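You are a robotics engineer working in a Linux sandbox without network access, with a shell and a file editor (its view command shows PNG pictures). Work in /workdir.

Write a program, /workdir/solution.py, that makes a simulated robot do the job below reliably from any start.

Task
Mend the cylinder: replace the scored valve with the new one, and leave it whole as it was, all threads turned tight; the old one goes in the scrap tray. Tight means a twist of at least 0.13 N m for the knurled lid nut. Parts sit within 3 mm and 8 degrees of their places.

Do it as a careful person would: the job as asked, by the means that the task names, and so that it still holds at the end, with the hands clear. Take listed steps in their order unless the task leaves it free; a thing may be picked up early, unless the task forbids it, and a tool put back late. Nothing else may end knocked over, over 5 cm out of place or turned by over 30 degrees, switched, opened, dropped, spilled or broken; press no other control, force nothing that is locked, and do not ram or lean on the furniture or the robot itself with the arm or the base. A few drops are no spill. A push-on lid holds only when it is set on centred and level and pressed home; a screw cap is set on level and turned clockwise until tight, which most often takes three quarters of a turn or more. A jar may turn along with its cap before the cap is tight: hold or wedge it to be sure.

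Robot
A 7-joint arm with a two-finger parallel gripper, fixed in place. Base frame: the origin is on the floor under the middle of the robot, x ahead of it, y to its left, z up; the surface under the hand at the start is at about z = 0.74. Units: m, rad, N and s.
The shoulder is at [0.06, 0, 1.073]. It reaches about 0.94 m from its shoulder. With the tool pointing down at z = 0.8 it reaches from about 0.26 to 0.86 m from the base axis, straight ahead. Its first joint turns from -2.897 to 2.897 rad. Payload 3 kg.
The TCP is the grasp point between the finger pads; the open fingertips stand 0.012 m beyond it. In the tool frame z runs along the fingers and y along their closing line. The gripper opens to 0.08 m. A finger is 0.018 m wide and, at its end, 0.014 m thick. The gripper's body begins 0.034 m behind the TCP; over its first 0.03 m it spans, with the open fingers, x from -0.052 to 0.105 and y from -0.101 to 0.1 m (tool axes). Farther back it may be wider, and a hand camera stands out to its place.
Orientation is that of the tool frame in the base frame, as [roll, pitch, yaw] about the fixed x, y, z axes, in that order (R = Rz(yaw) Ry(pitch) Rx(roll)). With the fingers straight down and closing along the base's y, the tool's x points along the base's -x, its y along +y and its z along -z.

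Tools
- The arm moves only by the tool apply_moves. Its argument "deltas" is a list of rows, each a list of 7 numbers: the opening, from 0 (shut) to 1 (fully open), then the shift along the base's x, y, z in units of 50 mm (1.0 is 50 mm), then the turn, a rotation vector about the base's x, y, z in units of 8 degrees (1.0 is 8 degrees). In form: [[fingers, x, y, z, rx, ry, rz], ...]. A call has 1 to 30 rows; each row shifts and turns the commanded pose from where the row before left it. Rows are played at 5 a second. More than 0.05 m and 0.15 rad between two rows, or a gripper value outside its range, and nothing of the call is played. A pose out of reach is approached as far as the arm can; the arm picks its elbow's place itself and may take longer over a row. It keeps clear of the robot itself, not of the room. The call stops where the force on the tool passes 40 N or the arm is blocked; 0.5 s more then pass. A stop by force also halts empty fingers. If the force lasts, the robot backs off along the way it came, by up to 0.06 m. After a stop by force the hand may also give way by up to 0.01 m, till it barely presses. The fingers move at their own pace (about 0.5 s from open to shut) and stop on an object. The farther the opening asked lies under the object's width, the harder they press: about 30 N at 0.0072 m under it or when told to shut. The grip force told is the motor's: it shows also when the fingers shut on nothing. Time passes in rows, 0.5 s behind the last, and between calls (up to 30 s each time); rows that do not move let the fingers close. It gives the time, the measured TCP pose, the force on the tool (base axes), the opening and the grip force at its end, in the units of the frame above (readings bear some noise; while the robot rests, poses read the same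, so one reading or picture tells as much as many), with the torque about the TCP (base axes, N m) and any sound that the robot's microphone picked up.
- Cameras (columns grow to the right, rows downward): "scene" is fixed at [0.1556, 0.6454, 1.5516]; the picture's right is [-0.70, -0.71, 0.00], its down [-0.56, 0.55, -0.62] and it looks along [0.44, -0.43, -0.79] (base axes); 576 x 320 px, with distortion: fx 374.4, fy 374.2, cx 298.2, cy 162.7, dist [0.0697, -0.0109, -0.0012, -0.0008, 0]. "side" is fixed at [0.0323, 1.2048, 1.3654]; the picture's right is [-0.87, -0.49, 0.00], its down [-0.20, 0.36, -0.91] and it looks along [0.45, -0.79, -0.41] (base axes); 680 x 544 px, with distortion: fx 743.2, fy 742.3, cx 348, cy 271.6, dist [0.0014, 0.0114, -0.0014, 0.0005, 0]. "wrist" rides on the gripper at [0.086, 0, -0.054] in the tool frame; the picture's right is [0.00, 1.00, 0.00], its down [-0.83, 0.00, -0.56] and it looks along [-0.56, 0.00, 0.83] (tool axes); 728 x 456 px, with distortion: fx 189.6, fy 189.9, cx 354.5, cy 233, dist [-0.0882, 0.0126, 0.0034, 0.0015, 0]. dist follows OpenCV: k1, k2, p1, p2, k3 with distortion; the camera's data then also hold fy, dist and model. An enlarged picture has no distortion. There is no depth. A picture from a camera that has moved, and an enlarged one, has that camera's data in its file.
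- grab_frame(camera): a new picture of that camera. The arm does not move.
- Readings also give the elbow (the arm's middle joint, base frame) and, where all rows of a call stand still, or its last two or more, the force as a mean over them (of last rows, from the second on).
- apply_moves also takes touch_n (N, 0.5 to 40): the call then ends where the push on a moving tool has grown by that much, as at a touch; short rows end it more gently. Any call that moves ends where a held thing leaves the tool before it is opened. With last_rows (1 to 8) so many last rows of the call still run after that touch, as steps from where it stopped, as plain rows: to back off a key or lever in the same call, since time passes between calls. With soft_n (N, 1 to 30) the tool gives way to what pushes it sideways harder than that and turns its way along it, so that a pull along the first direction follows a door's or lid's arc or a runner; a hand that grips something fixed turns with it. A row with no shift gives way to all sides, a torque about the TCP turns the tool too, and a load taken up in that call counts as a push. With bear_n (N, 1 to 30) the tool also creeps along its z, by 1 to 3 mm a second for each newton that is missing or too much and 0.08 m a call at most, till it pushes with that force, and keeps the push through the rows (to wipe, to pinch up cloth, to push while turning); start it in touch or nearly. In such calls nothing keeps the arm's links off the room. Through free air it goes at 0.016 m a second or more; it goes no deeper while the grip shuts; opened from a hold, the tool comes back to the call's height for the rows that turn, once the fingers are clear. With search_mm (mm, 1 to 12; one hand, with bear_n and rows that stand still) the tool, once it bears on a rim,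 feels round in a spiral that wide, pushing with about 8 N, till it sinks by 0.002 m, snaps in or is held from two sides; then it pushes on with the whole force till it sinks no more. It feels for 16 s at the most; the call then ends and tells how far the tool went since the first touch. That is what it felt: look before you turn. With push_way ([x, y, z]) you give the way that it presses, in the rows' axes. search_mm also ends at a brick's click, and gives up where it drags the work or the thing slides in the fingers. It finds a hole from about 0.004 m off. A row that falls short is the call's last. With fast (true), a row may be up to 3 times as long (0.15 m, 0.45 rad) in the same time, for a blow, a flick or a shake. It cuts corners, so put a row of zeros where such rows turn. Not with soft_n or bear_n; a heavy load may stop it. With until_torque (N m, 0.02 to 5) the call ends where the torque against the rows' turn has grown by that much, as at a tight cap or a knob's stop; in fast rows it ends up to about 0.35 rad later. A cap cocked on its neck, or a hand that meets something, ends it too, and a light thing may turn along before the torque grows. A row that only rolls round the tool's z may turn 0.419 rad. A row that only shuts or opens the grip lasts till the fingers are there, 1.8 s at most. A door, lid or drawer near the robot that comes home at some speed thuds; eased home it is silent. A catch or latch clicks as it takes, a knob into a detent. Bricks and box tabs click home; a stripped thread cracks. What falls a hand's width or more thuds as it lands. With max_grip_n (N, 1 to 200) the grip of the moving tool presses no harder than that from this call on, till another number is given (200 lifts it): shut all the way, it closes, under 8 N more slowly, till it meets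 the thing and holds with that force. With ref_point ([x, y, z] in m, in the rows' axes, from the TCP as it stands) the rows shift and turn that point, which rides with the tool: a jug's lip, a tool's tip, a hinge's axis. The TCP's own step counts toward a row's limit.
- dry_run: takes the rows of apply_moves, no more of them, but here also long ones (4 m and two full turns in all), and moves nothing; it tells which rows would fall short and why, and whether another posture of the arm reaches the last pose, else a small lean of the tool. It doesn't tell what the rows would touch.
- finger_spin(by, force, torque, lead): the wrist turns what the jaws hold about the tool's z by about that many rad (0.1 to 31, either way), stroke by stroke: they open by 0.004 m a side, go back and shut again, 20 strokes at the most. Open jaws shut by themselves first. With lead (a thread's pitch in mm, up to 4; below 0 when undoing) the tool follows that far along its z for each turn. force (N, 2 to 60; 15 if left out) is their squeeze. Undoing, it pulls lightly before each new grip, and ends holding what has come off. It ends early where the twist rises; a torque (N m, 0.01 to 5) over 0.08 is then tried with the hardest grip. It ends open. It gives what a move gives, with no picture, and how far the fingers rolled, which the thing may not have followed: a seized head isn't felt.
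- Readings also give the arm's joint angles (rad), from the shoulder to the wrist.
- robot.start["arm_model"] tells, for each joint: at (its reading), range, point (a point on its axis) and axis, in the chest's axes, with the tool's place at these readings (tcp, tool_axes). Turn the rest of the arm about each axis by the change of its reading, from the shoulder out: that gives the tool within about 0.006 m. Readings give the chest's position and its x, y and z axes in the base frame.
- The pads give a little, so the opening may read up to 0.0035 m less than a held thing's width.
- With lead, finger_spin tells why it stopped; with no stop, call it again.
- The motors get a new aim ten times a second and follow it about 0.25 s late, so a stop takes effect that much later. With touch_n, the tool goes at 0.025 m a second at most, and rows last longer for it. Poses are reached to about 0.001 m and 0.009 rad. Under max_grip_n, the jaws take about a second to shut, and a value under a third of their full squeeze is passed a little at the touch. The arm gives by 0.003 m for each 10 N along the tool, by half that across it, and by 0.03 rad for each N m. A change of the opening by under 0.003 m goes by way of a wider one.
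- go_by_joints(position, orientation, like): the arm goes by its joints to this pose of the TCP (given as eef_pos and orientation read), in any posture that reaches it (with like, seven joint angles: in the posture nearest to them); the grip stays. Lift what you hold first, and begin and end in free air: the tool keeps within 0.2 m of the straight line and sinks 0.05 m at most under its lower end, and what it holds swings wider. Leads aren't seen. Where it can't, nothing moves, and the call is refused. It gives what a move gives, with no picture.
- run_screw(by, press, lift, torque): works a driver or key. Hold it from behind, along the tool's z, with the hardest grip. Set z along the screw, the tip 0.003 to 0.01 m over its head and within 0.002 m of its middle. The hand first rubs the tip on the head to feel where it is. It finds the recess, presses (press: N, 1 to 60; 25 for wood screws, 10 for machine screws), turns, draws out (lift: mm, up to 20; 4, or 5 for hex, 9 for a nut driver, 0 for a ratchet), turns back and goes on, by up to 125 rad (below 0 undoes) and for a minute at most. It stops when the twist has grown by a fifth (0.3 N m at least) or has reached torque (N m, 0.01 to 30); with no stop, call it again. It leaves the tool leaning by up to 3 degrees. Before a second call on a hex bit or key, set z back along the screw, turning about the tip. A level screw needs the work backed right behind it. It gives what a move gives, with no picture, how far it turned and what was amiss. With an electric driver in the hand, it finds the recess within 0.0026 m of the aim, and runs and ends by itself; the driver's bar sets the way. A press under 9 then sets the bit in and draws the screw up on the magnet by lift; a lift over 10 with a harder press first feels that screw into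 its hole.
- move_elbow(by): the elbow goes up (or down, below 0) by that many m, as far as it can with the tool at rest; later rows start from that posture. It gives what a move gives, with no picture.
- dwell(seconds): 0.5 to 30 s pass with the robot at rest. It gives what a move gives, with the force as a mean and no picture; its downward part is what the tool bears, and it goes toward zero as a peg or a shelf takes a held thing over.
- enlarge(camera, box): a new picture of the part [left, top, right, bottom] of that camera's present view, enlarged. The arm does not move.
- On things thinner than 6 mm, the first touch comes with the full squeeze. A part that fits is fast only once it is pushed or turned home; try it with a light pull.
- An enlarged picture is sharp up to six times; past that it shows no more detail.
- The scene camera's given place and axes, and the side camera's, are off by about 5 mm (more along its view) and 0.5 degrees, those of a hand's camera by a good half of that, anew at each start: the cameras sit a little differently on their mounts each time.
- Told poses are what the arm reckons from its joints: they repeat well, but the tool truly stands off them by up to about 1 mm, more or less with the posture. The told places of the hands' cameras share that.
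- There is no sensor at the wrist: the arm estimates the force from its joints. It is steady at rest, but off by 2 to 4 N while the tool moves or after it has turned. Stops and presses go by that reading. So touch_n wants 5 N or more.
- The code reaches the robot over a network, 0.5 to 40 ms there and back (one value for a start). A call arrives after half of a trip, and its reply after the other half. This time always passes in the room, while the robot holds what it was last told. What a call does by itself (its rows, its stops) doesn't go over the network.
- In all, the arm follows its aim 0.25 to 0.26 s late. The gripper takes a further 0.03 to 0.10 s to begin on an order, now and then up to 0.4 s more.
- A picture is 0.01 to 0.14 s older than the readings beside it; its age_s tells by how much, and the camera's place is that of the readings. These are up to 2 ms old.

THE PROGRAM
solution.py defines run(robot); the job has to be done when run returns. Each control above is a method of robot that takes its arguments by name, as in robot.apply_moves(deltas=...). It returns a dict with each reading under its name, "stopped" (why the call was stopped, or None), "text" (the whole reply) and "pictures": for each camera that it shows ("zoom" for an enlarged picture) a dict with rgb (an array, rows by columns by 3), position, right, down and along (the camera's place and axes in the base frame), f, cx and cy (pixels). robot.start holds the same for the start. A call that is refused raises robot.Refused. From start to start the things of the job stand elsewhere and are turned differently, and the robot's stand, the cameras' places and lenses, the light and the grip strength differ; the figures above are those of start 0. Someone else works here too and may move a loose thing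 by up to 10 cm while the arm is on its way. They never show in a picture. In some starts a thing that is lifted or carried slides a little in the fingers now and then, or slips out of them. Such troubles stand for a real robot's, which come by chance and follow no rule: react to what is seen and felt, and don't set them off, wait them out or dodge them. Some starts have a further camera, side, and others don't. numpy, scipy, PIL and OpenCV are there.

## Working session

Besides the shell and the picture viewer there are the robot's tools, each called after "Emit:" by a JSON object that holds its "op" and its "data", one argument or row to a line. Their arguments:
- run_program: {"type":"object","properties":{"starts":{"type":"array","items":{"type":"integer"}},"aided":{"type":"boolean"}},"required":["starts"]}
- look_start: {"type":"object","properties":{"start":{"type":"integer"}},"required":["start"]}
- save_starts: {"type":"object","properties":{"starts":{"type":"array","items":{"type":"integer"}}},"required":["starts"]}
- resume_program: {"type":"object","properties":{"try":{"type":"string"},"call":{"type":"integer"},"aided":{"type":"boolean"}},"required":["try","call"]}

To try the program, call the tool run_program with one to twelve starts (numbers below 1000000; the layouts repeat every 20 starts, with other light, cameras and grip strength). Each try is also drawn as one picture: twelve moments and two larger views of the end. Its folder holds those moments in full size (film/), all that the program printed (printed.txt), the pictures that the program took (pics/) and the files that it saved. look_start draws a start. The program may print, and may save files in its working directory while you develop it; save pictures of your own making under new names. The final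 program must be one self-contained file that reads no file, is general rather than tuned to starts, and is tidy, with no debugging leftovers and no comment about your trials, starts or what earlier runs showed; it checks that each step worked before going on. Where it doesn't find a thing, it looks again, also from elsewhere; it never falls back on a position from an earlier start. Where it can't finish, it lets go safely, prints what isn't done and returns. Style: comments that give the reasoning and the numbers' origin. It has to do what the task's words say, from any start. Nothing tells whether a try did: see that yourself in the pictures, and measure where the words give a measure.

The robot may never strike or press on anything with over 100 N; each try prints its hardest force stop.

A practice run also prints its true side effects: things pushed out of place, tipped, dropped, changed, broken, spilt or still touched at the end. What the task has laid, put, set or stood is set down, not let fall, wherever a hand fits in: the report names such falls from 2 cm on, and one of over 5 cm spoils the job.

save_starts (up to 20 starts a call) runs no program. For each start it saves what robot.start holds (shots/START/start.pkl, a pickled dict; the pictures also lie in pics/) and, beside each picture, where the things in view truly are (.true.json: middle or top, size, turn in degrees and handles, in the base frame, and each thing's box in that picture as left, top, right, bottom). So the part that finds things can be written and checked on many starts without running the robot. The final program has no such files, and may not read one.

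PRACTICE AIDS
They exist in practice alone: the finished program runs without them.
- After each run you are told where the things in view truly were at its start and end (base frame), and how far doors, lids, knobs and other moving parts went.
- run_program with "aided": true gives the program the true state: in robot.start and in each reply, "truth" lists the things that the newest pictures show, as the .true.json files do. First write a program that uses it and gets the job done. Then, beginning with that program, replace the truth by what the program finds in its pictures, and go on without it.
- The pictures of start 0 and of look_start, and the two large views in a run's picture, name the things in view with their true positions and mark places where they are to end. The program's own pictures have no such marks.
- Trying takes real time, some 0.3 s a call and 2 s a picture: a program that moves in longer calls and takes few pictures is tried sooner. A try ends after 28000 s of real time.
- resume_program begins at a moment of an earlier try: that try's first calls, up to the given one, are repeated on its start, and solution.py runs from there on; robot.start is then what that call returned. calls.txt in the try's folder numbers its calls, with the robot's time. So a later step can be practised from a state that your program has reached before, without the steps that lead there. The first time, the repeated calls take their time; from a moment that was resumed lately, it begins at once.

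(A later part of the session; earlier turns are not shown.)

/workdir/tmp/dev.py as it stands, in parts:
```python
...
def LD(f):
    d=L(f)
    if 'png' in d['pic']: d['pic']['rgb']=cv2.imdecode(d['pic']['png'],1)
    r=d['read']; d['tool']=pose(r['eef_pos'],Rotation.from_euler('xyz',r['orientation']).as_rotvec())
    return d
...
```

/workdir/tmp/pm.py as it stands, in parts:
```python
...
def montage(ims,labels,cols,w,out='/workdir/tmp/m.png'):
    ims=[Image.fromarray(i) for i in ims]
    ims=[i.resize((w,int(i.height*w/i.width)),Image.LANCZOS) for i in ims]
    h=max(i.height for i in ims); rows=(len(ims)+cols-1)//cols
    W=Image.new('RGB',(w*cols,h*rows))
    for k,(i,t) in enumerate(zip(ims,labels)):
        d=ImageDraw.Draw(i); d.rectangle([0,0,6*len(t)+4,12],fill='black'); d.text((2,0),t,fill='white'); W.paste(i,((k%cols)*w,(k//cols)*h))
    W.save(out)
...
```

```bash
cd /workdir && grep '^@\|PRINT' runs/011_start0/log.txt | cut -c1-260; echo; sed -n '/^#6[0-9] /,$p' runs/011_start0/log.txt | cut -c1-240 | head -120
```

```text
@measure_cylinder [604.3 344.4 802.1] [ 0.   0.  90.1] [-1.6  0.6 -3.5] [-0.6  0.1  0.1] 0.9191328716137743 0.8020999999999999 [0.9, 0.94, 0.93, 0.98, 0.86, 0.9]
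@spot_tray 0.24 [616.5 586.1 744.1] [ 0.   0.  91.3] 0.62 [211.73   0.54   0.74]
@spot_tray 0.13 [578.1 108.9 744.1] [ 0.   0.  80.7] 0.71 [43.85  0.85  0.67]
@survey [825.7 234.9 740.1] [ 0.   0.  89.1] 249
@recognise new valve [585. 371. 848.] 4 None
@recognise new valve [589. 542. 751.] 4 ('[592.3 546.5 744.1] [ 178.4    1.1 -129.3]', 0.86, '[592.3 546.5 744.1] [ 180.     0.  -129.3]')
@choose_grasp nut -0.36 [619.4 315.4 842.1] [ 0.  -0.  90.1] 0.031
@recognise nut [619. 315. 835.] 1 ('[619.3 314.4 835.6] [ 0.   0.5 90.1]', 0.89, '[619.3 315.3 834.6] [ 0.   0.  90.1]')
@check_hold nut 0.95 [ 0.2 -0.4  7.2] [ 0.  -0.2 -0. ]
@recognise nut [464. 348. 747.] 1 ('[463.5 346.1 748. ] [ 0.3  1.  90.2]', 0.85, '[463.5 347.4 746.6] [ 0.   0.  90.2]')
@choose_grasp nut -0.36 [589.3 373.3 842.1] [ 0.  -0.  90.1] 0.031
@recognise nut [589. 373. 835.] 1 ('[589.2 371.8 835.8] [ 0.3  0.7 90.1]', 0.86, '[589.2 373.  834.6] [ 0.   0.  90.1]')
@check_hold nut 0.95 [ 0.1 -0.2  9.4] [-0.   0.3 -0. ]
PRINT The nut: it slipped out of the fingers.
@recognise nut [463. 307. 864.] 1 None
@recognise nut [458. 346. 759.] 4 None
@recognise nut [499. 317. 746.] 4 None
@recognise nut [585. 538. 757.] 4 ('[575.1 533.4 762.6] [  91.5   -0.  -134.9]', 0.69, '[575.1 533.4 762.6] [  90.    -0.  -134.9]')
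@choose_grasp nut 1.86 [571.7 536.9 771. ] [ -0.  -30.  -44.9] 0.031
@recognise nut [575. 533. 763.] 1 None
PRINT The nut: it is no longer where it was.
@recognise nut [575. 533. 763.] 1 None
@recognise nut [587. 541. 757.] 4 None
@recognise nut [462. 356. 756.] 4 None
@recognise nut [599. 348. 834.] 4 None
@recognise nut [ 643. 1034.  746.] 4 ('[ 648.6 1002.4  769. ] [89.6  0.  65.1]', 0.84, '[ 648.6 1002.4  769. ] [90.   0.  65.1]')
@choose_grasp nut 7.27 [ 636.  1008.3  783.4] [ 20.4  42.1 169.1] 0.024
PRINT Stopped, as the hand cannot get at the nut where it lies. Not done: take a nut off; take the lid off; take the chest off; scrap the scored valve; fit the new valve; fit the chest; fit the lid; screw a nut on tight; screw a nut on tight; check the scrap t

#60 park>set_down>travel>move  t 183.3 [463.7 348.1 778.3] [-3.142, -0.002, -1.559] F [1.3, 1.2, -0.6] Tz -0.13 w 0.0178 29.8 q7 -0.55 
      TRUE knurled lid nut 0.464 0.348 0.77 -89.0 1
#61 park>set_down>feel {'touch_n': 6} t 186.9 [464.1 348.2 754.2] [3.142, -0.002, -1.567] F [-1.4, -1.3, 0.8] Tz 0.05 w 0.0178 30.2 q7 -0.517 ['stopped in row 15: the force on the tool changed by as much as was asked; the commanded pose now
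      TRUE knurled lid nut 0.464 0.348 0.747 -90.0 1
#62 park>set_down>let_go>grip  t 187.8 [464.2 348.2 754.2] [3.142, -0.002, -1.567] F [-0.9, -1.2, 0.0] Tz 0.02 w 0.0298 0.1 q7 -0.515 
      TRUE knurled lid nut 0.464 0.348 0.746 -90.0 0
#63 park>set_down>let_go>move  t 188.9 [463.4 349.  789.1] [3.142, -0.004, -1.567] F [0.5, 0.2, -0.8] Tz 0.04 w 0.0298 0.1 q7 -0.553 
#64 park>set_down>sight>recognise>look>look  t 189.9 [463.5 349.1 788.9] [3.142, -0.002, -1.567] F [0.0, -0.2, -0.9] Tz 0.04 w 0.0298 0.0 q7 -0.553 
#65 PIC park>set_down>sight>recognise>look>look
@recognise nut [464. 348. 747.] 1 ('[463.5 346.1 748. ] [ 0.3  1.  90.2]', 0.85, '[463.5 347.4 746.6] [ 0.   0.  90.2]')
#66 take>straddle>choose_grasp>can_go>reaches every row is in reach
@choose_grasp nut -0.36 [589.3 373.3 842.1] [ 0.  -0.  90.1] 0.031
#67 take>straddle>travel>move  t 191.6 [463.7 347.8 871.9] [3.14, -0.002, -1.569] F [-1.3, 0.2, 0.3] Tz 0.0 w 0.0308 0.0 q7 -0.67 
#68 take>straddle>travel>move  t 192.9 [588.3 374.1 876.3] [3.136, -0.003, -1.567] F [-1.7, 0.1, -0.8] Tz 0.03 w 0.0308 0.1 q7 -0.754 
      TRUE valve chest leaflet 0.922 0.235 0.873 -91.0 0
#69 take>straddle>travel>move  t 193.6 [589.2 373.5 877. ] [-3.141, -0.002, -1.569] F [-2.0, -0.5, 0.3] Tz -0.07 w 0.0308 0.1 q7 -0.752 
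#70 take>straddle>sight>recognise>look>look  t 194.6 [589.1 373.6 877. ] [-3.141, -0.002, -1.569] F [-1.6, -0.5, -0.1] Tz -0.09 w 0.0308 0.1 q7 -0.752 
#71 PIC take>straddle>sight>recognise>look>look
@recognise nut [589. 373. 835.] 1 ('[589.2 371.8 835.8] [ 0.3  0.7 90.1]', 0.86, '[589.2 373.  834.6] [ 0.   0.  90.1]')
#72 take>straddle>feel {'touch_n': 6} t 199.0 [588.8 373.7 842.5] [-3.141, -0.002, -1.569] F [-0.1, -0.2, -0.4] Tz 0.28 w 0.0308 0.1 q7 -0.733 
#73 take>straddle>settle  t 199.7 [588.8 373.6 842.7] [-3.141, -0.002, -1.569] F [0.0, -0.3, -0.6] Tz 0.26 w 0.0308 0.0 q7 -0.733 
#74 take>straddle>settle  t 200.4 [589.6 372.8 841.7] [-3.141, -0.002, -1.569] F [0.6, -0.5, -0.2] Tz 0.32 w 0.0308 0.0 q7 -0.735 
#75 take>straddle>settle  t 201.1 [589.6 372.9 841.9] [-3.141, -0.002, -1.569] F [0.5, -0.3, 0.0] Tz 0.33 w 0.0308 0.0 q7 -0.735 
#76 take>straddle>settle  t 201.8 [589.  373.5 841.9] [3.135, 0.004, -1.569] F [-0.2, 0.2, 0.0] Tz 0.29 w 0.0308 0.1 q7 -0.742 
#77 take>straddle>settle  t 202.5 [589.  372.2 842.7] [3.141, -0.002, -1.569] F [-0.3, -0.4, 0.2] Tz 0.18 w 0.0308 0.1 q7 -0.735 
#78 take>unscrew>spin {'by': -31, 'force': 40, 'lead': -1.0, 'torque': 0.6} t 264.1 [589.6 373.8 845.7] [3.141, -0.009, 1.405] F [0.0, -1.1, -0.7] Tz 0.22 w 0.0287 0.0 q7 -3.468 ['fingers rolled: -15.533', 'strokes: 6']
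      TRUE green valve chest 0.604 0.345 0.811 -90.0 0
      TRUE valve chest lid 0.604 0.345 0.824 -90.0 0
      TRUE knurled lid nut 0.589 0.374 0.837 81.0 0
      TRUE lagged steam cylinder 0.604 0.345 0.789 -90.0 0
#79 take>unscrew>spin {'by': -31, 'force': 40, 'lead': -1.0, 'torque': 0.6} t 319.0 [588.8 373.1 853.1] [-3.133, -0.007, 1.232] F [0.1, 0.0, -1.2] Tz 0.17 w 0.0176 30.0 q7 -3.321 ['fingers rolled: -12.392', 'strokes: 5', 'stopped: it has co
      TRUE knurled lid nut 0.589 0.374 0.843 72.0 1
#80 take>feel {'touch_n': 12} t 321.7 [588.4 373.3 873.5] [-3.133, -0.007, 1.232] F [-0.9, -0.3, 0.5] Tz -0.01 w 0.0176 29.9 q7 -3.334 
      TRUE knurled lid nut 0.589 0.374 0.864 72.0 1
#81 take>check_hold>look  t 322.7 [588.4 373.4 873.3] [-3.133, -0.007, 1.232] F [-0.4, -0.5, 0.7] Tz -0.03 w 0.0176 30.2 q7 -3.334 
      TRUE knurled lid nut 0.589 0.374 0.863 72.0 1
#82 PIC take>check_hold>look
@check_hold nut 0.95 [ 0.1 -0.2  9.4] [-0.   0.3 -0. ]
#83 park>laying_pose>can_go>reaches every row is in reach
#84 park>set_down>travel>move  t 324.6 [588.5 373.3 873.3] [-3.133, -0.007, 1.232] F [-0.7, -0.6, 0.7] Tz -0.01 w 0.0176 29.6 q7 -3.334 
#85 park>set_down>travel>move  t 328.7 [462.9 307.2 873.8] [-3.136, 0.002, -0.979] F [0.4, 0.6, 0.7] Tz -0.06 w 0.0 23.3 q7 -1.307 ['heard: thud', 'stopped in row 18: the held thing left the tool; the commanded pose is now the measured one'
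      TRUE knurled lid nut 0.497 0.321 0.749 -9.0 48
PRINT The nut: it slipped out of the fingers.
#86 recover>grip  t 329.6 [462.8 306.8 873.6] [-3.136, 0.002, -0.979] F [0.3, 0.7, 1.3] Tz -0.09 w 0.008 0.1 q7 -1.307 
#87 recover>move  t 330.5 [463.2 306.4 899.1] [-3.136, 0.002, -0.979] F [-0.1, 0.5, -0.5] Tz -0.05 w 0.008 0.0 q7 -1.365 
#88 recover>grip  t 331.6 [463.2 306.5 899.2] [-3.136, 0.002, -0.979] F [0.2, 0.0, -0.3] Tz -0.04 w 0.0797 0.0 q7 -1.365 
#89 recover>sight>recognise>look>look  t 332.6 [463.2 306.5 899.2] [-3.136, 0.002, -0.979] F [0.0, 0.0, -0.2] Tz -0.03 w 0.0797 0.1 q7 -1.365 
#90 PIC recover>sight>recognise>look>look
@recognise nut [463. 307. 864.] 1 None
#91 recover>find>overviews>rise_to_view>move  t 334.0 [ 462.6  306.6 1040.5] [-3.135, 0.004, -0.979] F [1.5, 0.3, 1.3] Tz -0.03 w 0.0797 0.0 q7 -1.587 
#92 recover>find>overviews>rise_to_view>move  t 337.7 [ 413.8  306.5 1039.6] [3.138, 0.002, -3.142] F [0.3, 0.0, -1.0] Tz 0.07 w 0.0797 0.0 q7 0.456 
#93 recover>find>overviews>look>look  t 338.7 [ 413.9  306.5 1039.8] [3.138, 0.002, -3.137] F [-0.4, -0.3, -1.3] Tz 0.05 w 0.0797 0.1 q7 0.452 
#94 PIC recover>find>overviews>look>look
#95 recover>find>recognise>look>look  t 340.2 [ 413.9  306.5 1039.8] [3.138, 0.002, -3.137] F [-0.5, -0.1, -1.4] Tz 0.04 w 0.0797 0.0 q7 0.452 
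#96 PIC recover>find>recognise>look>look
@recognise nut [458. 346. 759.] 4 None
#97 recover>find>recognise>look>look  t 341.9 [ 413.9  306.5 1039.8] [3.138, 0.002, -3.137] F [-0.6, -0.1, -1.1] Tz 0.04 w 0.0797 0.0 q7 0.452 
#98 PIC recover>find>recognise>look>look
@recognise nut [499. 317. 746.] 4 None
#99 recover>find>recognise>look>look  t 343.6 [ 413.9  306.5 1039.8] [3.138, 0.002, -3.137] F [-0.4, -0.3, -1.0] Tz 0.03 w 0.0797 0.0 q7 0.452 
#100 PIC recover>find>recognise>look>look
@recognise nut [585. 538. 757.] 4 ('[575.1 533.4 762.6] [  91.5   -0.  -134.9]', 0.69, '[575.1 533.4 762.6] [  90.    -0.  -134.9]')
#101 take>straddle>choose_grasp>can_go>reaches every row is in reach
@choose_grasp nut 1.86 [571.7 536.9 771. ] [ -0.  -30.  -44.9] 0.031
#102 take>straddle>travel>move  t 346.3 [ 413.9  306.5 1039.8] [3.138, 0.002, -3.137] F [-0.1, 0.2, -1.3] Tz 0.06 w 0.0314 0.1 q7 0.452 
#103 take>straddle>travel>move  t 349.6 [572.9 535.8 872.4] [3.136, 0.527, 2.356] F [-1.4, 0.1, -1.8] Tz -0.42 w 0.0314 0.2 q7 2.075 
      TRUE shallow blue tray 0.619 0.592 0.746 -89.0 0
#104 take>straddle>travel>move  t 351.3 [572.7 536.4 805.6] [3.142, 0.525, 2.358] F [-1.8, 0.3, -2.7] Tz -0.17 w 0.0314 0.0 q7 2.072 
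      TRUE scrap tray 0.582 0.105 0.746 -99.0 0
#105 take>straddle>sight>recognise>look>look  t 352.3 [572.7 536.4 805.8] [3.142, 0.525, 2.358] F [-1.8, 0.1, -2.5] Tz -0.18 w 0.0314 0.1 q7 2.072 
#106 PIC take>straddle>sight>recognise>look>look
@recognise nut [575. 533. 763.] 1 None
PRINT The nut: it is no longer where it was.
#107 recover>grip  t 353.2 [572.7 536.4 805.8] [3.142, 0.525, 2.358] F [-1.5, 0.4, -2.3] Tz -0.19 w 0.0393 0.1 q7 2.072 
#108 recover>move  t 353.9 [572.7 536.4 805.8] [3.142, 0.525, 2.358] F [-1.4, 0.4, -2.4] Tz -0.21 w 0.0393 0.1 q7 2.072 
#109 recover>grip  t 354.8 [572.7 536.4 805.8] [3.142, 0.525, 2.358] F [-1.5, 0.5, -2.5] Tz -0.22 w 0.0794 0.0 q7 2.072 
#110 recover>sight>recognise>look>look  t 355.8 [572.7 536.4 805.8] [3.142, 0.525, 2.358] F [-1.2, 0.6, -2.3] Tz -0.23 w 0.0794 0.0 q7 2.072 
#111 PIC recover>sight>recognise>look>look
@recognise nut [575. 533. 763.] 1 None
#112 recover>find>overviews>rise_to_view>move  t 357.7 [ 572.6  536.4 1040.5] [-3.142, 0.524, 2.359] F [-0.8, 1.5, -2.3] Tz -0.37 w 0.0794 0.0 q7 1.869 
#113 recover>find>overviews>rise_to_view>move  t 360.2 [ 525.7  532.3 1040.3] [3.141, 0.0, -3.135] F [0.9, 0.8, -1.7] Tz -0.19 w 0.0794 0.2 q7 0.99 
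#114 recover>find>overviews>look>look  t 361.2 [ 525.6  532.3 1040.4] [-3.14, -0.002, -3.136] F [-0.2, 0.8, -2.0] Tz -0.17 w 0.0794 0.1 q7 0.99 
#115 PIC recover>find>overviews>look>look
#116 recover>find>recognise>look>look  t 362.8 [ 525.6  532.3 1040.5] [-3.14, -0.002, -3.136] F [-0.3, 1.1, -2.1] Tz -0.17 w 0.0794 0.0 q7 0.991 
#117 PIC recover>find>recognise>look>look
@recognise nut [587. 541. 757.] 4 None
#118 recover>find>recognise>look>look  t 364.4 [ 525.6  532.3 1040.5] [-3.14, -0.002, -3.136] F [-0.4, 1.1, -2.3] Tz -0.17 w 0.0794 0.1 q7 0.99 
#119 PIC recover>find>recognise>look>look
@recognise nut [462. 356. 756.] 4 None
#120 recover>find>recognise>look>look  t 366.0 [ 525.6  532.3 1040.4] [-3.14, -0.002, -3.136] F [0.0, 1.1, -2.3] Tz -0.19 w 0.0794 0.1 q7 0.991 
#121 PIC recover>find>recognise>look>look
@recognise nut [599. 348. 834.] 4 None
#122 recover>find>recognise>look>look  t 367.6 [ 525.6  532.3 1040.5] [-3.14, -0.002, -3.136] F [0.1, 1.1, -2.1] Tz -0.15 w 0.0794 0.0 q7 0.991 
#123 PIC recover>find>recognise>look>look
@recognise nut [ 643. 1034.  746.] 4 ('[ 648.6 1002.4  769. ] [89.6  0.  65.1]', 0.84, '[ 648.6 1002.4  769. ] [90.   0.  65.1]')
@choose_grasp nut 7.27 [ 636.  1008.3  783.4] [ 20.4  42.1 169.1] 0.024
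PRINT Stopped, as the hand cannot get at the nut where it lies. Not done: take a nut off; take the lid off; take the chest off; scrap the scored valve; fit the new valve; fit the chest; fit the lid; screw a nut on tight; screw a nut on tigh
#124 stand_clear>grip  t 369.2 [ 525.6  532.3 1040.4] [-3.14, -0.002, -3.136] F [0.5, 1.0, -2.2] Tz -0.16 w 0.0794 0.1 q7 0.991 
#125 stand_clear>move  t 369.9 [ 525.6  532.3 1040.4] [-3.14, -0.002, -3.136] F [0.6, 0.8, -1.7] Tz -0.15 w 0.0794 0.1 q7 0.991 
```

```bash
cd /workdir && grep -n '^@\|PRINT\|>spin\|spin {' runs/011_start7/log.txt | cut -c1-250 | head -90
```

```text
37:@measure_cylinder [655.3 296.3 801.9] [ 0.   0.  90.2] [-0.1  1.  -1. ] [ 0.2  0.2 -0.1] 0.9247352648064342 0.8019 [0.62, 0.95, 0.93, 0.96, 0.78, 0.92]
42:@spot_tray 0.24 [680.3 551.8 743.9] [ 0.   0.  94.8] 0.66 [213.03   0.52   0.66]
43:@spot_tray 0.13 [624.2  44.5 743.9] [  0.    0.  124.3] 0.65 [42.16  0.83  0.67]
44:@survey [838.3 138.  739.9] [ 0.   0.  97.2] 233
51:@recognise new valve [651. 296. 835.] 4 None
54:@recognise new valve [636. 325. 848.] 4 None
57:@recognise new valve [662. 562. 751.] 4 ('[663.  566.9 745.6] [-0.8 -1.  94.5]', 0.82, '[660.6 562.6 751.4] [-0.  -0.  94.1]')
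59:@choose_grasp nut -0.36 [670.4 267.3 841.9] [ 0.  -0.  90.2] 0.031
65:@recognise nut [670. 267. 834.] 1 ('[670.5 266.4 835.2] [-0.1  0.5 90.2]', 0.89, '[670.6 267.2 834.4] [-0.   0.  90.2]')
72:#54 take>unscrew>spin {'by': -31, 'force': 40, 'lead': -1.0, 'torque': 0.6} t 120.1 [669.7 266.8 844.9] [3.131, -0.005, 1.056] F [0.3, -1.7, -0.4] Tz 0.11 w 0.0288 0.0 q7 -3.393 ['fingers rolled: -15.184', 'strokes: 6']
74:#55 take>unscrew>spin {'by': -31, 'force': 40, 'lead': -1.0, 'torque': 0.6} t 175.0 [668.7 266.4 852. ] [3.141, -0.012, 1.072] F [-0.9, -1.1, -0.9] Tz 0.05 w 0.018 26.1 q7 -3.4 ['fingers rolled: -12.566', 'strokes: 5', 'stopped: it has come off it
81:@check_hold nut 0.86 [ 1.3 -0.   8.2] [-0.   0.2 -0.2]
95:@recognise nut [516. 301. 746.] 1 ('[515.9 301.8 747.8] [ 0.2  1.  90.1]', 0.82, '[516.  303.2 746.4] [ 0.  0. 90.]')
97:@choose_grasp nut -0.36 [640.2 325.2 841.9] [ 0.  -0.  90.2] 0.031
103:@recognise nut [640. 325. 834.] 1 ('[640.1 324.4 835.4] [ 0.2  0.5 90.2]', 0.86, '[640.2 325.3 834.4] [ 0.   0.  90.2]')
109:#79 take>unscrew>spin {'by': -31, 'force': 40, 'lead': -1.0, 'torque': 0.6} t 267.2 [639.3 324.8 844.4] [3.141, 0.0, 1.238] F [-0.1, 0.0, 0.3] Tz 0.09 w 0.0288 0.1 q7 -3.437 ['fingers rolled: -15.359', 'strokes: 6']
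114:#80 take>unscrew>spin {'by': -31, 'force': 40, 'lead': -1.0, 'torque': 0.6} t 322.4 [638.6 325.  851.2] [3.136, -0.005, 1.236] F [0.7, -0.5, -0.4] Tz -0.05 w 0.0177 25.6 q7 -3.438 ['fingers rolled: -12.566', 'strokes: 5', 'stopped: it has come of
120:@check_hold nut 0.94 [0.6 0.3 7.6] [ 0.  -0.4 -0.1]
135:@recognise nut [491. 240. 747.] 1 ('[491.9 240.  747.6] [ 0.   0.8 90.3]', 0.86, '[491.9 241.2 746.4] [ 0.   0.  90.3]')
137:@choose_grasp lid -0.36 [655.3 296.3 833.2] [ 0.  -0.  90.2] 0.066
143:@recognise lid [655. 296. 824.] 1 ('[654.4 296.3 823.8] [ 0.4 -0.1 90.1]', 0.92, '[654.4 296.2 823.9] [ 0.  -0.  90.1]')
156:@check_hold lid 0.97 [-0.2 -0.7  9.2] [-0.3 -0.1 -0.4]
170:@recognise lid [480. 396. 744.] 1 ('[480.3 396.1 743.9] [ 0.2  0.  90.4]', 0.95, '[480.3 396.1 743.9] [ 0.   0.  90.4]')
172:@choose_grasp chest -0.36 [655.3 296.3 816.4] [ 0.  -0.  90.2] 0.066
180:@recognise chest [655. 296. 811.] 1 ('[654.3 296.8 810. ] [ 0.2 -0.2 90.1]', 0.91, '[654.3 296.8 810. ] [ 0.  -0.  90.1]')
193:@check_hold chest 0.91 [-0.2 -0.6  5.2] [-0.2 -0.2 -0.2]
207:@recognise chest [503. 132. 748.] 1 ('[502.8 131.4 748.3] [ 0.3 -0.1 90.4]', 0.97, '[502.8 131.1 748.9] [ 0.  -0.  90.2]')
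209:@choose_grasp scored valve -0.36 [655.3 296.3 817.9] [ 0.  -0.  90.2] 0.034
217:@recognise scored valve [655. 296. 809.] 1 ('[654.3 297.8 808.2] [ 0.3  1.3 90.3]', 0.93, '[654.3 297.1 809.4] [ 0.   0.  90.4]')
229:@check_hold scored valve 0.92 [-0.8 -0.5  9.5] [-0.6  1.4 -0.2]
239:@spot_tray 0.13 [627.8  33.3 743.9] [  0.    0.  124.5] 0.71 [40.24  0.67  0.67]
242:@check_hold scored valve 0.95 [-0.3 -0.4  9.5] [0.4 1.3 0.3]
257:@recognise scored valve [627.  34. 751.] 1 ('[627.2  34.2 750.3] [ 0.4  1.3 90.1]', 0.96, '[627.3  33.6 751.4] [ 0.   0.  89.9]')
261:@spot_tray 0.13 [625.8  36.6 743.9] [  0.    0.  124.6] 0.75 [40.    0.65  0.63]
263:@choose_grasp new valve 0.77 [660.6 562.6 760.8] [ -0.  -15.   94.1] 0.034
270:@recognise new valve [661. 563. 751.] 1 ('[660.5 561.4 750.2] [ 0.6  1.2 94.6]', 0.96, '[660.6 560.4 751.4] [ 0.   0.  94.7]')
283:@check_hold new valve 0.94 [ 1.7 -0.5  9.5] [-0.4 15.6 -0. ]
284:@seat ? NameError("name 'offset' is not defined")
285:PRINT The new valve: it needs a new grip before it can be fitted.
301:@recognise new valve [430. 301. 748.] 1 ('[430.5 301.8 746.7] [ 0.4  1.2 89.8]', 0.96, '[430.6 301.2 747.4] [ 0.   0.  89.9]')
303:@choose_grasp new valve -0.36 [430.6 301.2 755.9] [ 0.  -0.  89.9] 0.034
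309:@recognise new valve [431. 301. 747.] 1 ('[430.3 302.6 745.3] [ 1.3  0.8 89.9]', 0.97, '[430.2 301.1 747.4] [ 0.   0.  89.9]')
321:@check_hold new valve 0.93 [-0.1 -0.5  9.2] [-0.7  1.3  0.2]
331:@check_hold new valve 0.95 [ 0.2 -0.5  8.8] [-0.9  1.6 -0.1]
334:@sight_cylinder [654.9 296.3 801.9] [ 0.   0.  90.4] 0.87
349:@check_hold new valve 0.94 [-0.2 -0.8  9. ] [-1.2  1.4 -0.6]
364:@seat new valve (0, 0) [ 0.8 -0.3 -0.4] [ 0.2 -0.2  0.1]
373:@inspect new valve 0.85 [-0.1  0.3 -0.3] [ 2.4 -0.   0.2]
375:@choose_grasp chest -0.36 [502.8 131.1 754.4] [ 0.   0.  90.2] 0.066
381:@recognise chest [503. 131. 749.] 1 ('[502.8 131.4 748.2] [ 0.6 -0.  90.4]', 0.96, '[502.8 131.4 748.2] [ 0.  -0.  90.4]')
394:@check_hold chest 0.94 [-1.  -0.9  5.3] [ 0.  -0.3 -0.1]
404:@check_hold chest 0.89 [-0.9 -0.6  5.2] [ 0.4 -0.2 -0.1]
407:@sight_cylinder [654.6 296.3 801.9] [ 0.   0.  90.4] 0.93
420:@check_hold chest 0.87 [-0.9 -0.6  5.4] [ 0.1 -0.3 -0.2]
435:@seat chest (0, 0) [ 0.3 -0.3 -0.6] [ 0.  -0.1 -0.1]
444:@inspect chest 0.82 [-0.2  0.1 -0.4] [ 0.5  0.  -0.8]
446:@choose_grasp lid -0.36 [480.3 396.1 753.2] [ 0.  -0.  90.4] 0.066
452:@recognise lid [480. 396. 744.] 1 ('[480.2 396.4 743.9] [ 0.2  0.1 90.4]', 0.97, '[480.2 396.4 743.9] [ 0.   0.  90.4]')
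460:@check_hold lid 0.96 [ 0.3 -0.6  9.6] [-0.2 -0.  -0.1]
469:@check_hold lid 0.95 [ 0.1 -0.7  9.2] [-0.5  0.   0. ]
472:@sight_cylinder [654.8 296.2 801.9] [ 0.   0.  90.1] 0.69
482:@check_hold lid 0.96 [ 0.4 -0.5  9.5] [-0.3  0.  -0.1]
492:@seat lid (0, 0) [ 0.2 -0.6 -0.2] [ 0.2 -0.1  0. ]
501:@inspect lid 0.93 [ 0.1 -0.5  0.2] [ 0.4  0.  -0. ]
503:@choose_grasp nut -0.36 [516.  303.2 753.9] [ 0. -0. 90.] 0.031
509:@recognise nut [516. 303. 746.] 1 ('[515.8 301.5 747.9] [ 0.1  1.2 90. ]', 0.82, '[515.9 302.9 746.4] [ 0.  0. 90.]')
522:@check_hold nut 0.89 [-0.3 -1.1  7.6] [-0.   0.2 -0.2]
530:@check_hold nut 0.93 [-0.1 -0.6  7.8] [-0.   0.3 -0.2]
533:@sight_cylinder [654.8 296.2 801.9] [ 0.   0.  90.1] 0.74
543:@check_hold nut 0.9 [-0.5 -0.7  7.9] [-0.   0.1 -0.2]
556:@seat nut (0, 0) [ 0.1 -0.2  4. ] [0.  0.3 0.1]
558:@choose_grasp nut -0.36 [669.9 267.2 845.9] [ 0.  -0.  90.1] 0.031
562:@recognise nut [670. 267. 838.] 1 ('[669.8 266.3 839.4] [ 0.2  1.  90.1]', 0.82, '[669.8 266.3 839.4] [ 0.   0.  90.1]')
569:#384 screw_on>spin {'by': 31, 'force': 30, 'lead': 1.0, 'torque': 0.25} t 739.1 [669.5 266.5 843.8] [-3.135, -0.002, 1.386] F [-1.1, 0.4, 2.5] Tz -0.64 w 0.0288 0.1 q7 2.019 ['fingers rolled: 19.024', 'strokes: 7']
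573:@choose_grasp nut -0.36 [669.8 266.3 846.9] [ 0.  -0.  90.1] 0.031
579:@recognise nut [670. 266. 839.] 1 ('[669.8 266.6 836. ] [ 0.6  0.7 90.1]', 0.86, '[669.9 268.1 834.4] [ 0.   0.  90.1]')
580:PRINT The nut: it lies otherwise than it seemed to.
586:@recognise nut [670. 268. 834.] 1 ('[669.7 266.4 836.2] [ 0.4  0.6 90.1]', 0.86, '[669.7 268.1 834.4] [ 0.   0.  90.1]')
588:@choose_grasp nut -0.36 [669.7 268.1 841.9] [ 0.  -0.  90.1] 0.031
592:@recognise nut [670. 268. 834.] 1 ('[669.9 266.4 836.3] [ 0.3  0.6 90.1]', 0.87, '[670.  268.1 834.4] [ 0.   0.  90.1]')
599:#406 take>unscrew>spin {'by': -31, 'force': 40, 'lead': -1.0, 'torque': 0.6} t 826.1 [669.  266.6 844.8] [-3.138, -0.007, 1.054] F [0.2, 0.7, -0.7] Tz -0.28 w 0.0288 0.0 q7 -3.379 ['fingers rolled: -15.184', 'strokes: 6']
601:#407 take>unscrew>spin {'by': -31, 'force': 40, 'lead': -1.0, 'torque': 0.6} t 855.7 [668.3 266.4 850.8] [-3.141, -0.007, 1.06] F [1.5, 2.3, -2.4] Tz -0.32 w 0.0177 26.1 q7 -3.382 ['fingers rolled: -6.283', 'strokes: 3', 'stopped: it has come off
609:@check_hold nut 0.9 [ 1.1 -0.2  6.7] [0.  0.6 0. ]
618:@check_hold nut 0.92 [-0.5 -0.8  7.2] [0.  0.4 0. ]
621:@sight_cylinder [654.6 295.8 801.9] [ 0.  0. 90.] 0.63
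636:@check_hold nut 0.89 [-0.5 -0.7  7.1] [0.  0.3 0. ]
650:@seat nut (0, 0) [ 0.  -0.1  4. ] [-0.1 -0.1 -0.3]
652:@choose_grasp nut -0.36 [669.6 266.8 845.9] [ 0. -0. 90.] 0.031
656:@recognise nut [670. 267. 838.] 1 ('[669.6 266.1 839.3] [ 0.1  0.8 90. ]', 0.8, '[669.6 266.1 839.3] [ 0.  0. 90.]')
663:#444 screw_on>spin {'by': 31, 'force': 30, 'lead': 1.0, 'torque': 0.25} t 953.2 [669.1 266.3 843.6] [-3.133, 0.005, 1.372] F [0.7, 1.3, 2.1] Tz -0.77 w 0.0285 0.0 q7 2.03 ['fingers rolled: 19.024', 'strokes: 7']
```

```bash
cd /workdir && grep -n 'PRINT\|spin {\|TRUE knurled lid nut 0.6' runs/011_start7/log.txt | awk -F: '$1>560' | sed -E "s/\{'by[^}]*\}//; s/\[-?3\.[0-9]+, [-0-9.]+, [-0-9.]+\]//" | cut -c1-300 | head -90
```

```text
569:#384 screw_on>spin  t 739.1 [669.5 266.5 843.8]  F [-1.1, 0.4, 2.5] Tz -0.64 w 0.0288 0.1 q7 2.019 ['fingers rolled: 19.024', 'strokes: 7']
571:      TRUE knurled lid nut 0.669 0.266 0.835 -108.0 0
580:PRINT The nut: it lies otherwise than it seemed to.
599:#406 take>unscrew>spin  t 826.1 [669.  266.6 844.8]  F [0.2, 0.7, -0.7] Tz -0.28 w 0.0288 0.0 q7 -3.379 ['fingers rolled: -15.184', 'strokes: 6']
600:      TRUE knurled lid nut 0.669 0.266 0.838 42.0 0
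601:#407 take>unscrew>spin  t 855.7 [668.3 266.4 850.8]  F [1.5, 2.3, -2.4] Tz -0.32 w 0.0177 26.1 q7 -3.382 ['fingers rolled: -6.283', 'strokes: 3', 'stopped: it has come off its thread and is still held']
604:      TRUE knurled lid nut 0.668 0.266 0.844 43.0 1
606:      TRUE knurled lid nut 0.669 0.266 0.863 43.0 1
611:      TRUE knurled lid nut 0.669 0.266 0.864 43.0 1
613:      TRUE knurled lid nut 0.67 0.267 0.866 -107.0 0
615:      TRUE knurled lid nut 0.67 0.267 0.866 -108.0 1
623:      TRUE knurled lid nut 0.67 0.265 0.846 -108.0 0
625:      TRUE knurled lid nut 0.668 0.265 0.848 -108.0 0
627:      TRUE knurled lid nut 0.669 0.266 0.847 -108.0 0
629:      TRUE knurled lid nut 0.669 0.266 0.848 -108.0 0
631:      TRUE knurled lid nut 0.669 0.265 0.848 -108.0 0
633:      TRUE knurled lid nut 0.669 0.266 0.848 -108.0 0
638:      TRUE knurled lid nut 0.669 0.266 0.847 -108.0 0
641:      TRUE knurled lid nut 0.669 0.265 0.849 -108.0 0
643:      TRUE knurled lid nut 0.669 0.265 0.847 -108.0 0
645:      TRUE knurled lid nut 0.669 0.266 0.848 -108.0 0
647:      TRUE knurled lid nut 0.669 0.266 0.838 -108.0 0
663:#444 screw_on>spin  t 953.2 [669.1 266.3 843.6]  F [0.7, 1.3, 2.1] Tz -0.77 w 0.0285 0.0 q7 2.03 ['fingers rolled: 19.024', 'strokes: 7']
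665:      TRUE knurled lid nut 0.669 0.266 0.836 -117.0 0
674:PRINT The nut: it lies otherwise than it seemed to.
691:#464 take>unscrew>spin  t 1038.3 [668.8 266.  844.6]  F [0.9, 0.2, -1.1] Tz 0.0 w 0.0288 0.2 q7 -3.377 ['fingers rolled: -15.184', 'strokes: 6']
693:      TRUE knurled lid nut 0.669 0.266 0.838 34.0 0
694:#465 take>unscrew>spin  t 1054.7 [668.8 265.9 849.6]  F [1.3, 1.0, -0.4] Tz -0.12 w 0.018 26.1 q7 -3.379 ['fingers rolled: -3.142', 'strokes: 2', 'stopped: it has come off its thread and is still held']
695:      TRUE knurled lid nut 0.669 0.265 0.843 -146.0 0
697:      TRUE knurled lid nut 0.669 0.265 0.864 -146.0 0
699:      TRUE knurled lid nut 0.669 0.266 0.863 -146.0 0
703:      TRUE knurled lid nut 0.669 0.265 0.865 -146.0 0
705:      TRUE knurled lid nut 0.671 0.267 0.867 65.0 1
714:      TRUE knurled lid nut 0.671 0.266 0.847 65.0 1
716:      TRUE knurled lid nut 0.669 0.266 0.847 64.0 1
722:      TRUE knurled lid nut 0.669 0.265 0.848 64.0 1
724:      TRUE knurled lid nut 0.669 0.266 0.847 64.0 1
726:      TRUE knurled lid nut 0.669 0.265 0.848 64.0 0
728:      TRUE knurled lid nut 0.668 0.265 0.847 64.0 1
730:      TRUE knurled lid nut 0.669 0.266 0.838 65.0 0
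746:#498 screw_on>spin  t 1149.5 [668.9 266.1 845.5]  F [-0.5, 1.0, 2.1] Tz -0.43 w 0.0288 0.0 q7 2.019 ['fingers rolled: 19.024', 'strokes: 7']
747:      TRUE knurled lid nut 0.669 0.265 0.835 58.0 0
763:#511 screw_on>spin  t 1204.3 [668.8 265.8 841.1]  F [0.0, -1.4, -0.4] Tz -0.19 w 0.0288 0.0 q7 0.089 ['fingers rolled: 7.173', 'strokes: 5', 'stopped: it turns too hard, or the strokes slip, at about 0.24 N m']
765:      TRUE knurled lid nut 0.669 0.265 0.834 48.0 0
780:#524 screw_on>spin  t 1288.4 [668.8 266.2 842.1]  F [-0.3, 0.8, 2.4] Tz -0.34 w 0.0288 0.1 q7 1.997 ['fingers rolled: 19.024', 'strokes: 7']
781:      TRUE knurled lid nut 0.669 0.265 0.834 39.0 0
792:#533 screw_on>spin  t 1372.8 [668.5 265.5 842.3]  F [-1.0, 2.2, 2.0] Tz -0.55 w 0.0288 0.0 q7 1.99 ['fingers rolled: 19.024', 'strokes: 7']
794:      TRUE knurled lid nut 0.668 0.265 0.834 35.0 0
810:#546 screw_on>spin  t 1459.6 [668.8 264.3 842.3]  F [-1.7, 0.5, 2.4] Tz -0.42 w 0.0288 0.1 q7 1.991 ['fingers rolled: 19.024', 'strokes: 7']
812:      TRUE knurled lid nut 0.668 0.265 0.834 32.0 0
826:#558 screw_on>spin  t 1536.5 [668.4 265.4 842.2]  F [-1.7, 0.6, 1.8] Tz -0.5 w 0.0288 0.1 q7 2.0 ['fingers rolled: 15.882', 'strokes: 6']
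827:      TRUE knurled lid nut 0.668 0.265 0.834 29.0 0
842:#571 screw_on>spin  t 1623.8 [668.1 264.3 842.3]  F [-0.7, 0.5, -0.4] Tz -0.6 w 0.0288 0.0 q7 1.995 ['fingers rolled: 19.024', 'strokes: 7']
844:      TRUE knurled lid nut 0.668 0.265 0.834 27.0 0
845:PRINT The nut: it does not come tight.
866:#589 take>unscrew>spin  t 1707.9 [668.1 264.8 846.3]  F [-0.4, 0.1, -0.2] Tz -0.06 w 0.0288 0.0 q7 -3.381 ['fingers rolled: -15.184', 'strokes: 6']
868:      TRUE knurled lid nut 0.668 0.265 0.834 30.0 0
869:#590 take>unscrew>spin  t 1777.7 [668.6 265.8 852.1]  F [-1.5, 1.4, -1.3] Tz 0.26 w 0.0177 23.4 q7 -3.368 ['stops so far: 1, the hardest at 40 N', 'stopped: the force on the tool passed its limit at 40 N (the readings are from after the stop); the commanded ', 'fingers rolled: -15.708', 'strokes
870:      TRUE knurled lid nut 0.668 0.265 0.834 33.0 0
871:PRINT The nut: it did not come off its stud.
892:#608 take>unscrew>spin  t 1859.9 [667.5 264.1 846.3]  F [0.5, 0.3, 0.2] Tz 0.18 w 0.0288 0.1 q7 -3.372 ['stops so far: 1, the hardest at 40 N', 'fingers rolled: -15.184', 'strokes: 6']
893:      TRUE knurled lid nut 0.668 0.264 0.834 37.0 0
895:#609 take>unscrew>spin  t 1929.9 [668.  265.5 851.1]  F [0.0, -1.4, 1.8] Tz 0.1 w 0.0285 0.0 q7 -3.374 ['stops so far: 1, the hardest at 40 N', 'fingers rolled: -15.708', 'strokes: 6']
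896:      TRUE knurled lid nut 0.668 0.264 0.834 42.0 0
897:#610 take>unscrew>spin  t 1944.4 [666.  265.4 853. ]  F [1.0, -1.6, 1.1] Tz 0.2 w 0.0 18.0 q7 -3.145 ['stops so far: 2, the hardest at 40 N', 'stopped: the force on the tool passed its limit at 40 N (the readings are from after the stop); the commanded ', 'fingers rolled: -2.356', 'strokes: 2']
898:PRINT The nut: it did not come off its stud.
919:#628 take>unscrew>spin  t 2026.0 [667.3 264.1 844.3]  F [-1.1, 1.1, -1.5] Tz -0.16 w 0.0288 0.1 q7 -3.367 ['stops so far: 2, the hardest at 40 N', 'fingers rolled: -15.184', 'strokes: 6']
922:      TRUE knurled lid nut 0.668 0.264 0.837 127.0 0
924:#629 take>unscrew>spin  t 2080.9 [667.1 265.  851.7]  F [-1.1, 0.3, -2.4] Tz -0.2 w 0.018 26.4 q7 -3.374 ['stops so far: 2, the hardest at 40 N', 'fingers rolled: -12.566', 'strokes: 5', 'stopped: it has come off its thread and is still held']
925:      TRUE knurled lid nut 0.667 0.264 0.844 128.0 0
927:      TRUE knurled lid nut 0.668 0.264 0.864 128.0 0
929:      TRUE knurled lid nut 0.668 0.265 0.864 128.0 0
934:      TRUE knurled lid nut 0.67 0.266 0.868 -22.0 1
936:      TRUE knurled lid nut 0.669 0.266 0.868 -22.0 1
944:      TRUE knurled lid nut 0.667 0.263 0.848 -23.0 1
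946:      TRUE knurled lid nut 0.667 0.263 0.847 -23.0 1
948:      TRUE knurled lid nut 0.668 0.264 0.847 -24.0 1
950:      TRUE knurled lid nut 0.668 0.264 0.847 -23.0 0
952:      TRUE knurled lid nut 0.668 0.264 0.848 -24.0 1
954:      TRUE knurled lid nut 0.667 0.264 0.847 -23.0 1
959:      TRUE knurled lid nut 0.668 0.264 0.847 -23.0 1
961:      TRUE knurled lid nut 0.668 0.264 0.848 -23.0 0
963:      TRUE knurled lid nut 0.668 0.263 0.848 -24.0 1
965:      TRUE knurled lid nut 0.667 0.264 0.848 -23.0 1
967:      TRUE knurled lid nut 0.668 0.264 0.847 -23.0 0
969:      TRUE knurled lid nut 0.668 0.264 0.838 -23.0 0
984:#665 screw_on>spin  t 2178.3 [667.6 264.5 845.2]  F [-1.7, 2.9, 1.3] Tz -0.51 w 0.0288 0.0 q7 2.042 ['stops so far: 2, the hardest at 40 N', 'fingers rolled: 19.024', 'strokes: 7']
986:      TRUE knurled lid nut 0.667 0.264 0.835 -31.0 0
1001:#678 screw_on>spin  t 2261.9 [667.  263.7 841.1]  F [-1.0, 1.5, 2.0] Tz -0.44 w 0.0288 0.1 q7 2.011 ['stops so far: 2, the hardest at 40 N', 'fingers rolled: 19.024', 'strokes: 7']
1004:      TRUE knurled lid nut 0.667 0.264 0.834 -47.0 0
```

```bash
cd /workdir && grep -n '^@\|PRINT' runs/011_start13/log.txt | cut -c1-220 | grep -v check_hold | head -50; tail -8 runs/011_start13/log.txt | cut -c1-200
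```

```text
37:@measure_cylinder [605.1 293.1 801.3] [ 0.   0.  90.1] [-0.4  3.3 -1.7] [-0.4  0.  -0.2] 0.9355497999947449 0.8013 [0.89, 0.95, 0.94, 0.96, 0.86, 0.93]
42:@spot_tray 0.24 [623.2 529.  743.3] [ 0.   0.  99.1] 0.82 [213.6   0.6   0.7]
43:@spot_tray 0.13 [610.7  86.1 743.3] [ 0.   0.  71.1] 0.76 [46.92  0.81  0.62]
44:@survey [791.  213.5 739.3] [ 0.   0.  87.1] 195
51:@recognise new valve [601. 293. 834.] 4 None
54:@recognise new valve [618. 529. 750.] 4 ('[623.7 538.  739. ] [  -0.1   -1.3 -115.1]', 0.91, '[623.7 538.  739. ] [ 0.   0.  64.9]')
56:@choose_grasp nut -0.36 [620.1 264.1 841.3] [ 0.  -0.  90.1] 0.031
62:@recognise nut [620. 264. 834.] 1 ('[619.7 263.  834.7] [ 0.1  0.8 90.1]', 0.91, '[619.8 263.8 833.8] [ 0.   0.  90.1]')
92:@recognise nut [465. 297. 746.] 1 ('[466.2 294.7 747.2] [ 0.4  0.8 90.2]', 0.85, '[466.3 296.  745.8] [ 0.   0.  90.2]')
94:@choose_grasp nut -0.36 [590.  322.1 841.3] [ 0.  -0.  90.1] 0.031
100:@recognise nut [590. 322. 834.] 1 ('[590.1 320.7 835. ] [ 0.2  1.2 90.1]', 0.89, '[590.1 321.8 833.8] [ 0.   0.  90.1]')
131:@recognise nut [416. 249. 746.] 1 ('[417.2 246.2 747.6] [-0.1  1.3 90. ]', 0.84, '[417.2 248.  745.8] [-0.  0. 90.]')
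133:@choose_grasp lid -0.36 [605.1 293.1 832.6] [ 0.  -0.  90.1] 0.066
140:@recognise lid [605. 293. 823.] 1 ('[604.5 292.8 823.4] [ 0.2  0.2 90. ]', 0.91, '[604.5 292.9 823.3] [ 0.  0. 90.]')
169:@recognise lid [442. 393. 744.] 1 ('[442.  393.4 743.2] [-0.1  0.1 89.9]', 0.96, '[442.  393.4 743.3] [-0.   0.  89.9]')
171:@choose_grasp chest -0.36 [605.1 293.1 815.8] [ 0.  -0.  90.1] 0.066
179:@recognise chest [605. 293. 810.] 1 ('[604.8 293.4 809.8] [ 0.3  0.1 90. ]', 0.91, '[604.8 293.  810.3] [ 0.   0.  90.2]')
205:@recognise chest [478. 166. 748.] 1 ('[478.4 165.9 748. ] [ 0.4  0.1 90.1]', 0.97, '[478.4 165.8 748.3] [ 0.   0.  90.1]')
207:@choose_grasp scored valve -0.36 [605.1 293.1 817.3] [ 0.  -0.  90.1] 0.034
214:@recognise scored valve [605. 293. 809.] 1 ('[604.1 294.3 806.9] [ 0.   1.  89.5]', 0.91, '[604.1 293.3 808.8] [ 0.   0.  89.4]')
235:@spot_tray 0.13 [613.2  80.4 743.3] [ 0.   0.  70.3] 0.56 [45.29  0.63  0.69]
249:@recognise scored valve [611.  79. 751.] 1 ('[611.7  80.5 750. ] [ 0.3 -1.1 90. ]', 0.91, '[611.7  79.7 750.8] [ 0.  -0.  89.9]')
253:@spot_tray 0.13 [613.4  80.4 743.3] [ 0.   0.  70.3] 0.61 [45.28  0.62  0.65]
254:@choose_grasp new valve 3.07 [623.7 538.  755.4] [ -0.   44.  -92.1] 0.035
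255:PRINT Stopped, as the hand cannot get at the new valve where it lies. Not done: fit the new valve; fit the chest; fit the lid; screw a nut on tight; screw a nut on tight; check the scrap tray.
#171 scrap>go_to_scrap_tray>travel>move  t 435.9 [614.   80.8 843.1] [3.138, 0.007, -1.571] F [0.0, 0.0, -1.7] Tz -0.03 w 0.0335 0.0 q7 -1.168 
#172 scrap>go_to_scrap_tray>find_scrap_tray>look>look  t 436.9 [614.1  80.8 843.1] [3.138, 0.007, -1.571] F [0.4, 0.4, -1.4] Tz 0.01 w 0.0335 0.0 q7 -1.169 
#173 PIC scrap>go_to_scrap_tray>find_scrap_tray>look>look
@spot_tray 0.13 [613.4  80.4 743.3] [ 0.   0.  70.3] 0.61 [45.28  0.62  0.65]
@choose_grasp new valve 3.07 [623.7 538.  755.4] [ -0.   44.  -92.1] 0.035
PRINT Stopped, as the hand cannot get at the new valve where it lies. Not done: fit the new valve; fit the chest; fit the lid; screw a nut on tight; screw a nut on tight; check the scrap tray.
#174 stand_clear>grip  t 443.7 [614.   80.8 843.1] [3.138, 0.007, -1.571] F [-0.2, 0.2, -1.1] Tz 0.02 w 0.0413 0.1 q7 -1.169 
#175 stand_clear>move  t 445.4 [ 613.6   81.2 1039.7] [3.14, 0.002, -1.569] F [-0.2, 0.0, 0.1] Tz 0.06 w 0.0413 0.1 q7 -1.388 
```

```bash
cd /workdir && cat tmp/pm.py; ls tmp | head -80; grep -h "spin" runs/010_*/log.txt | sed -E "s/\[-?3\.[0-9]+, [-0-9.]+, [-0-9.]+\]//" | cut -c1-330 | grep -v "'by': -" | head -24; python - <<'E'
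exec(open('tmp/dev.py').read())
ims=[LD('runs/011_start0/v%03d.pkl'%n)['pic']['rgb'] for n in (94,98,100,123)]
montage(ims,2)
E
```

```text
import sys,glob,pickle
from PIL import Image, ImageDraw
def montage(ims,labels,cols,w,out='/workdir/tmp/m.png'):
    ims=[Image.fromarray(i) for i in ims]
    ims=[i.resize((w,int(i.height*w/i.width)),Image.LANCZOS) for i in ims]
    h=max(i.height for i in ims); rows=(len(ims)+cols-1)//cols
    W=Image.new('RGB',(w*cols,h*rows))
    for k,(i,t) in enumerate(zip(ims,labels)):
        d=ImageDraw.Draw(i); d.rectangle([0,0,6*len(t)+4,12],fill='black'); d.text((2,0),t,fill='white'); W.paste(i,((k%cols)*w,(k//cols)*h))
    W.save(out)
if __name__=='__main__':
    fs=sys.argv[3:]
    montage([pickle.load(open(f,'rb'))['pic']['rgb'] for f in fs],[f[5:-4] for f in fs],int(sys.argv[1]),int(sys.argv[2]))
base.py
build.sh
dev.py
footer.py
m.png
m1.png
mont.py
pm.py
scenes0.png
scenes1.png
t1.py
t2.py
t3.py
t4.py
x1.py
x2.py
#57 spin {'by': 31, 'force': 30, 'lead': 1.0, 'torque': 0.2} t 244.5 [618.7 315.3 842.9]  F [-1.7, 1.1, -3.2] Tz -0.28 w 0.0288 0.0 q7 2.075 ['fingers rolled: 22.166', 'strokes: 8']
#58 spin {'by': 31, 'force': 30, 'lead': 1.0, 'torque': 0.2} t 301.6 [619.4 314.3 844.1]  F [-0.3, 1.0, -1.7] Tz -0.12 w 0.0287 0.2 q7 -0.005 ['fingers rolled: 6.999', 'strokes: 7', 'stopped: the twist at the wrist rose to the torque asked for']
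#110 spin {'by': 31, 'force': 30, 'lead': 1.0, 'torque': 0.3} t 526.1 [589.2 372.9 845.1]  F [-1.5, 0.6, -3.4] Tz -0.59 w 0.0288 0.1 q7 2.072 ['fingers rolled: 18.85', 'strokes: 7']
#111 spin {'by': 31, 'force': 30, 'lead': 1.0, 'torque': 0.3} t 569.2 [589.4 373.3 843.8]  F [0.7, 0.4, -1.2] Tz -0.08 w 0.0288 0.0 q7 0.021 ['fingers rolled: 6.807', 'strokes: 5', 'stopped: it turns too hard, or the strokes slip, at about 0.22 N m']
#60 spin {'by': 31, 'force': 30, 'lead': 1.0, 'torque': 0.25} t 194.2 [669.  211.4 845.2]  F [0.9, -0.1, 0.4] Tz 0.01 w 0.0054 27.5 q7 -0.77 ['fingers rolled: 3.316', 'strokes: 2', 'stopped: the grip shut on nothing']
#115 spin {'by': 31, 'force': 30, 'lead': 1.0, 'torque': 0.6} t 417.0 [640.6 275.  846.3]  F [-1.6, 6.7, -3.1] Tz 0.19 w 0.0288 0.1 q7 2.075 ['fingers rolled: 19.024', 'strokes: 7']
#116 spin {'by': 31, 'force': 30, 'lead': 1.0, 'torque': 0.6} t 478.6 [640.2 275.2 843.9]  F [0.0, 1.9, -1.5] Tz 0.17 w 0.0288 0.1 q7 -0.195 ['fingers rolled: 12.811', 'strokes: 7', 'stopped: it turns too hard, or the strokes slip, at about 0.28 N m']Traceback (most recent call last):
  File "<stdin>", line 3, in <module>
TypeError: montage() missing 2 required positional arguments: 'cols' and 'w'
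```

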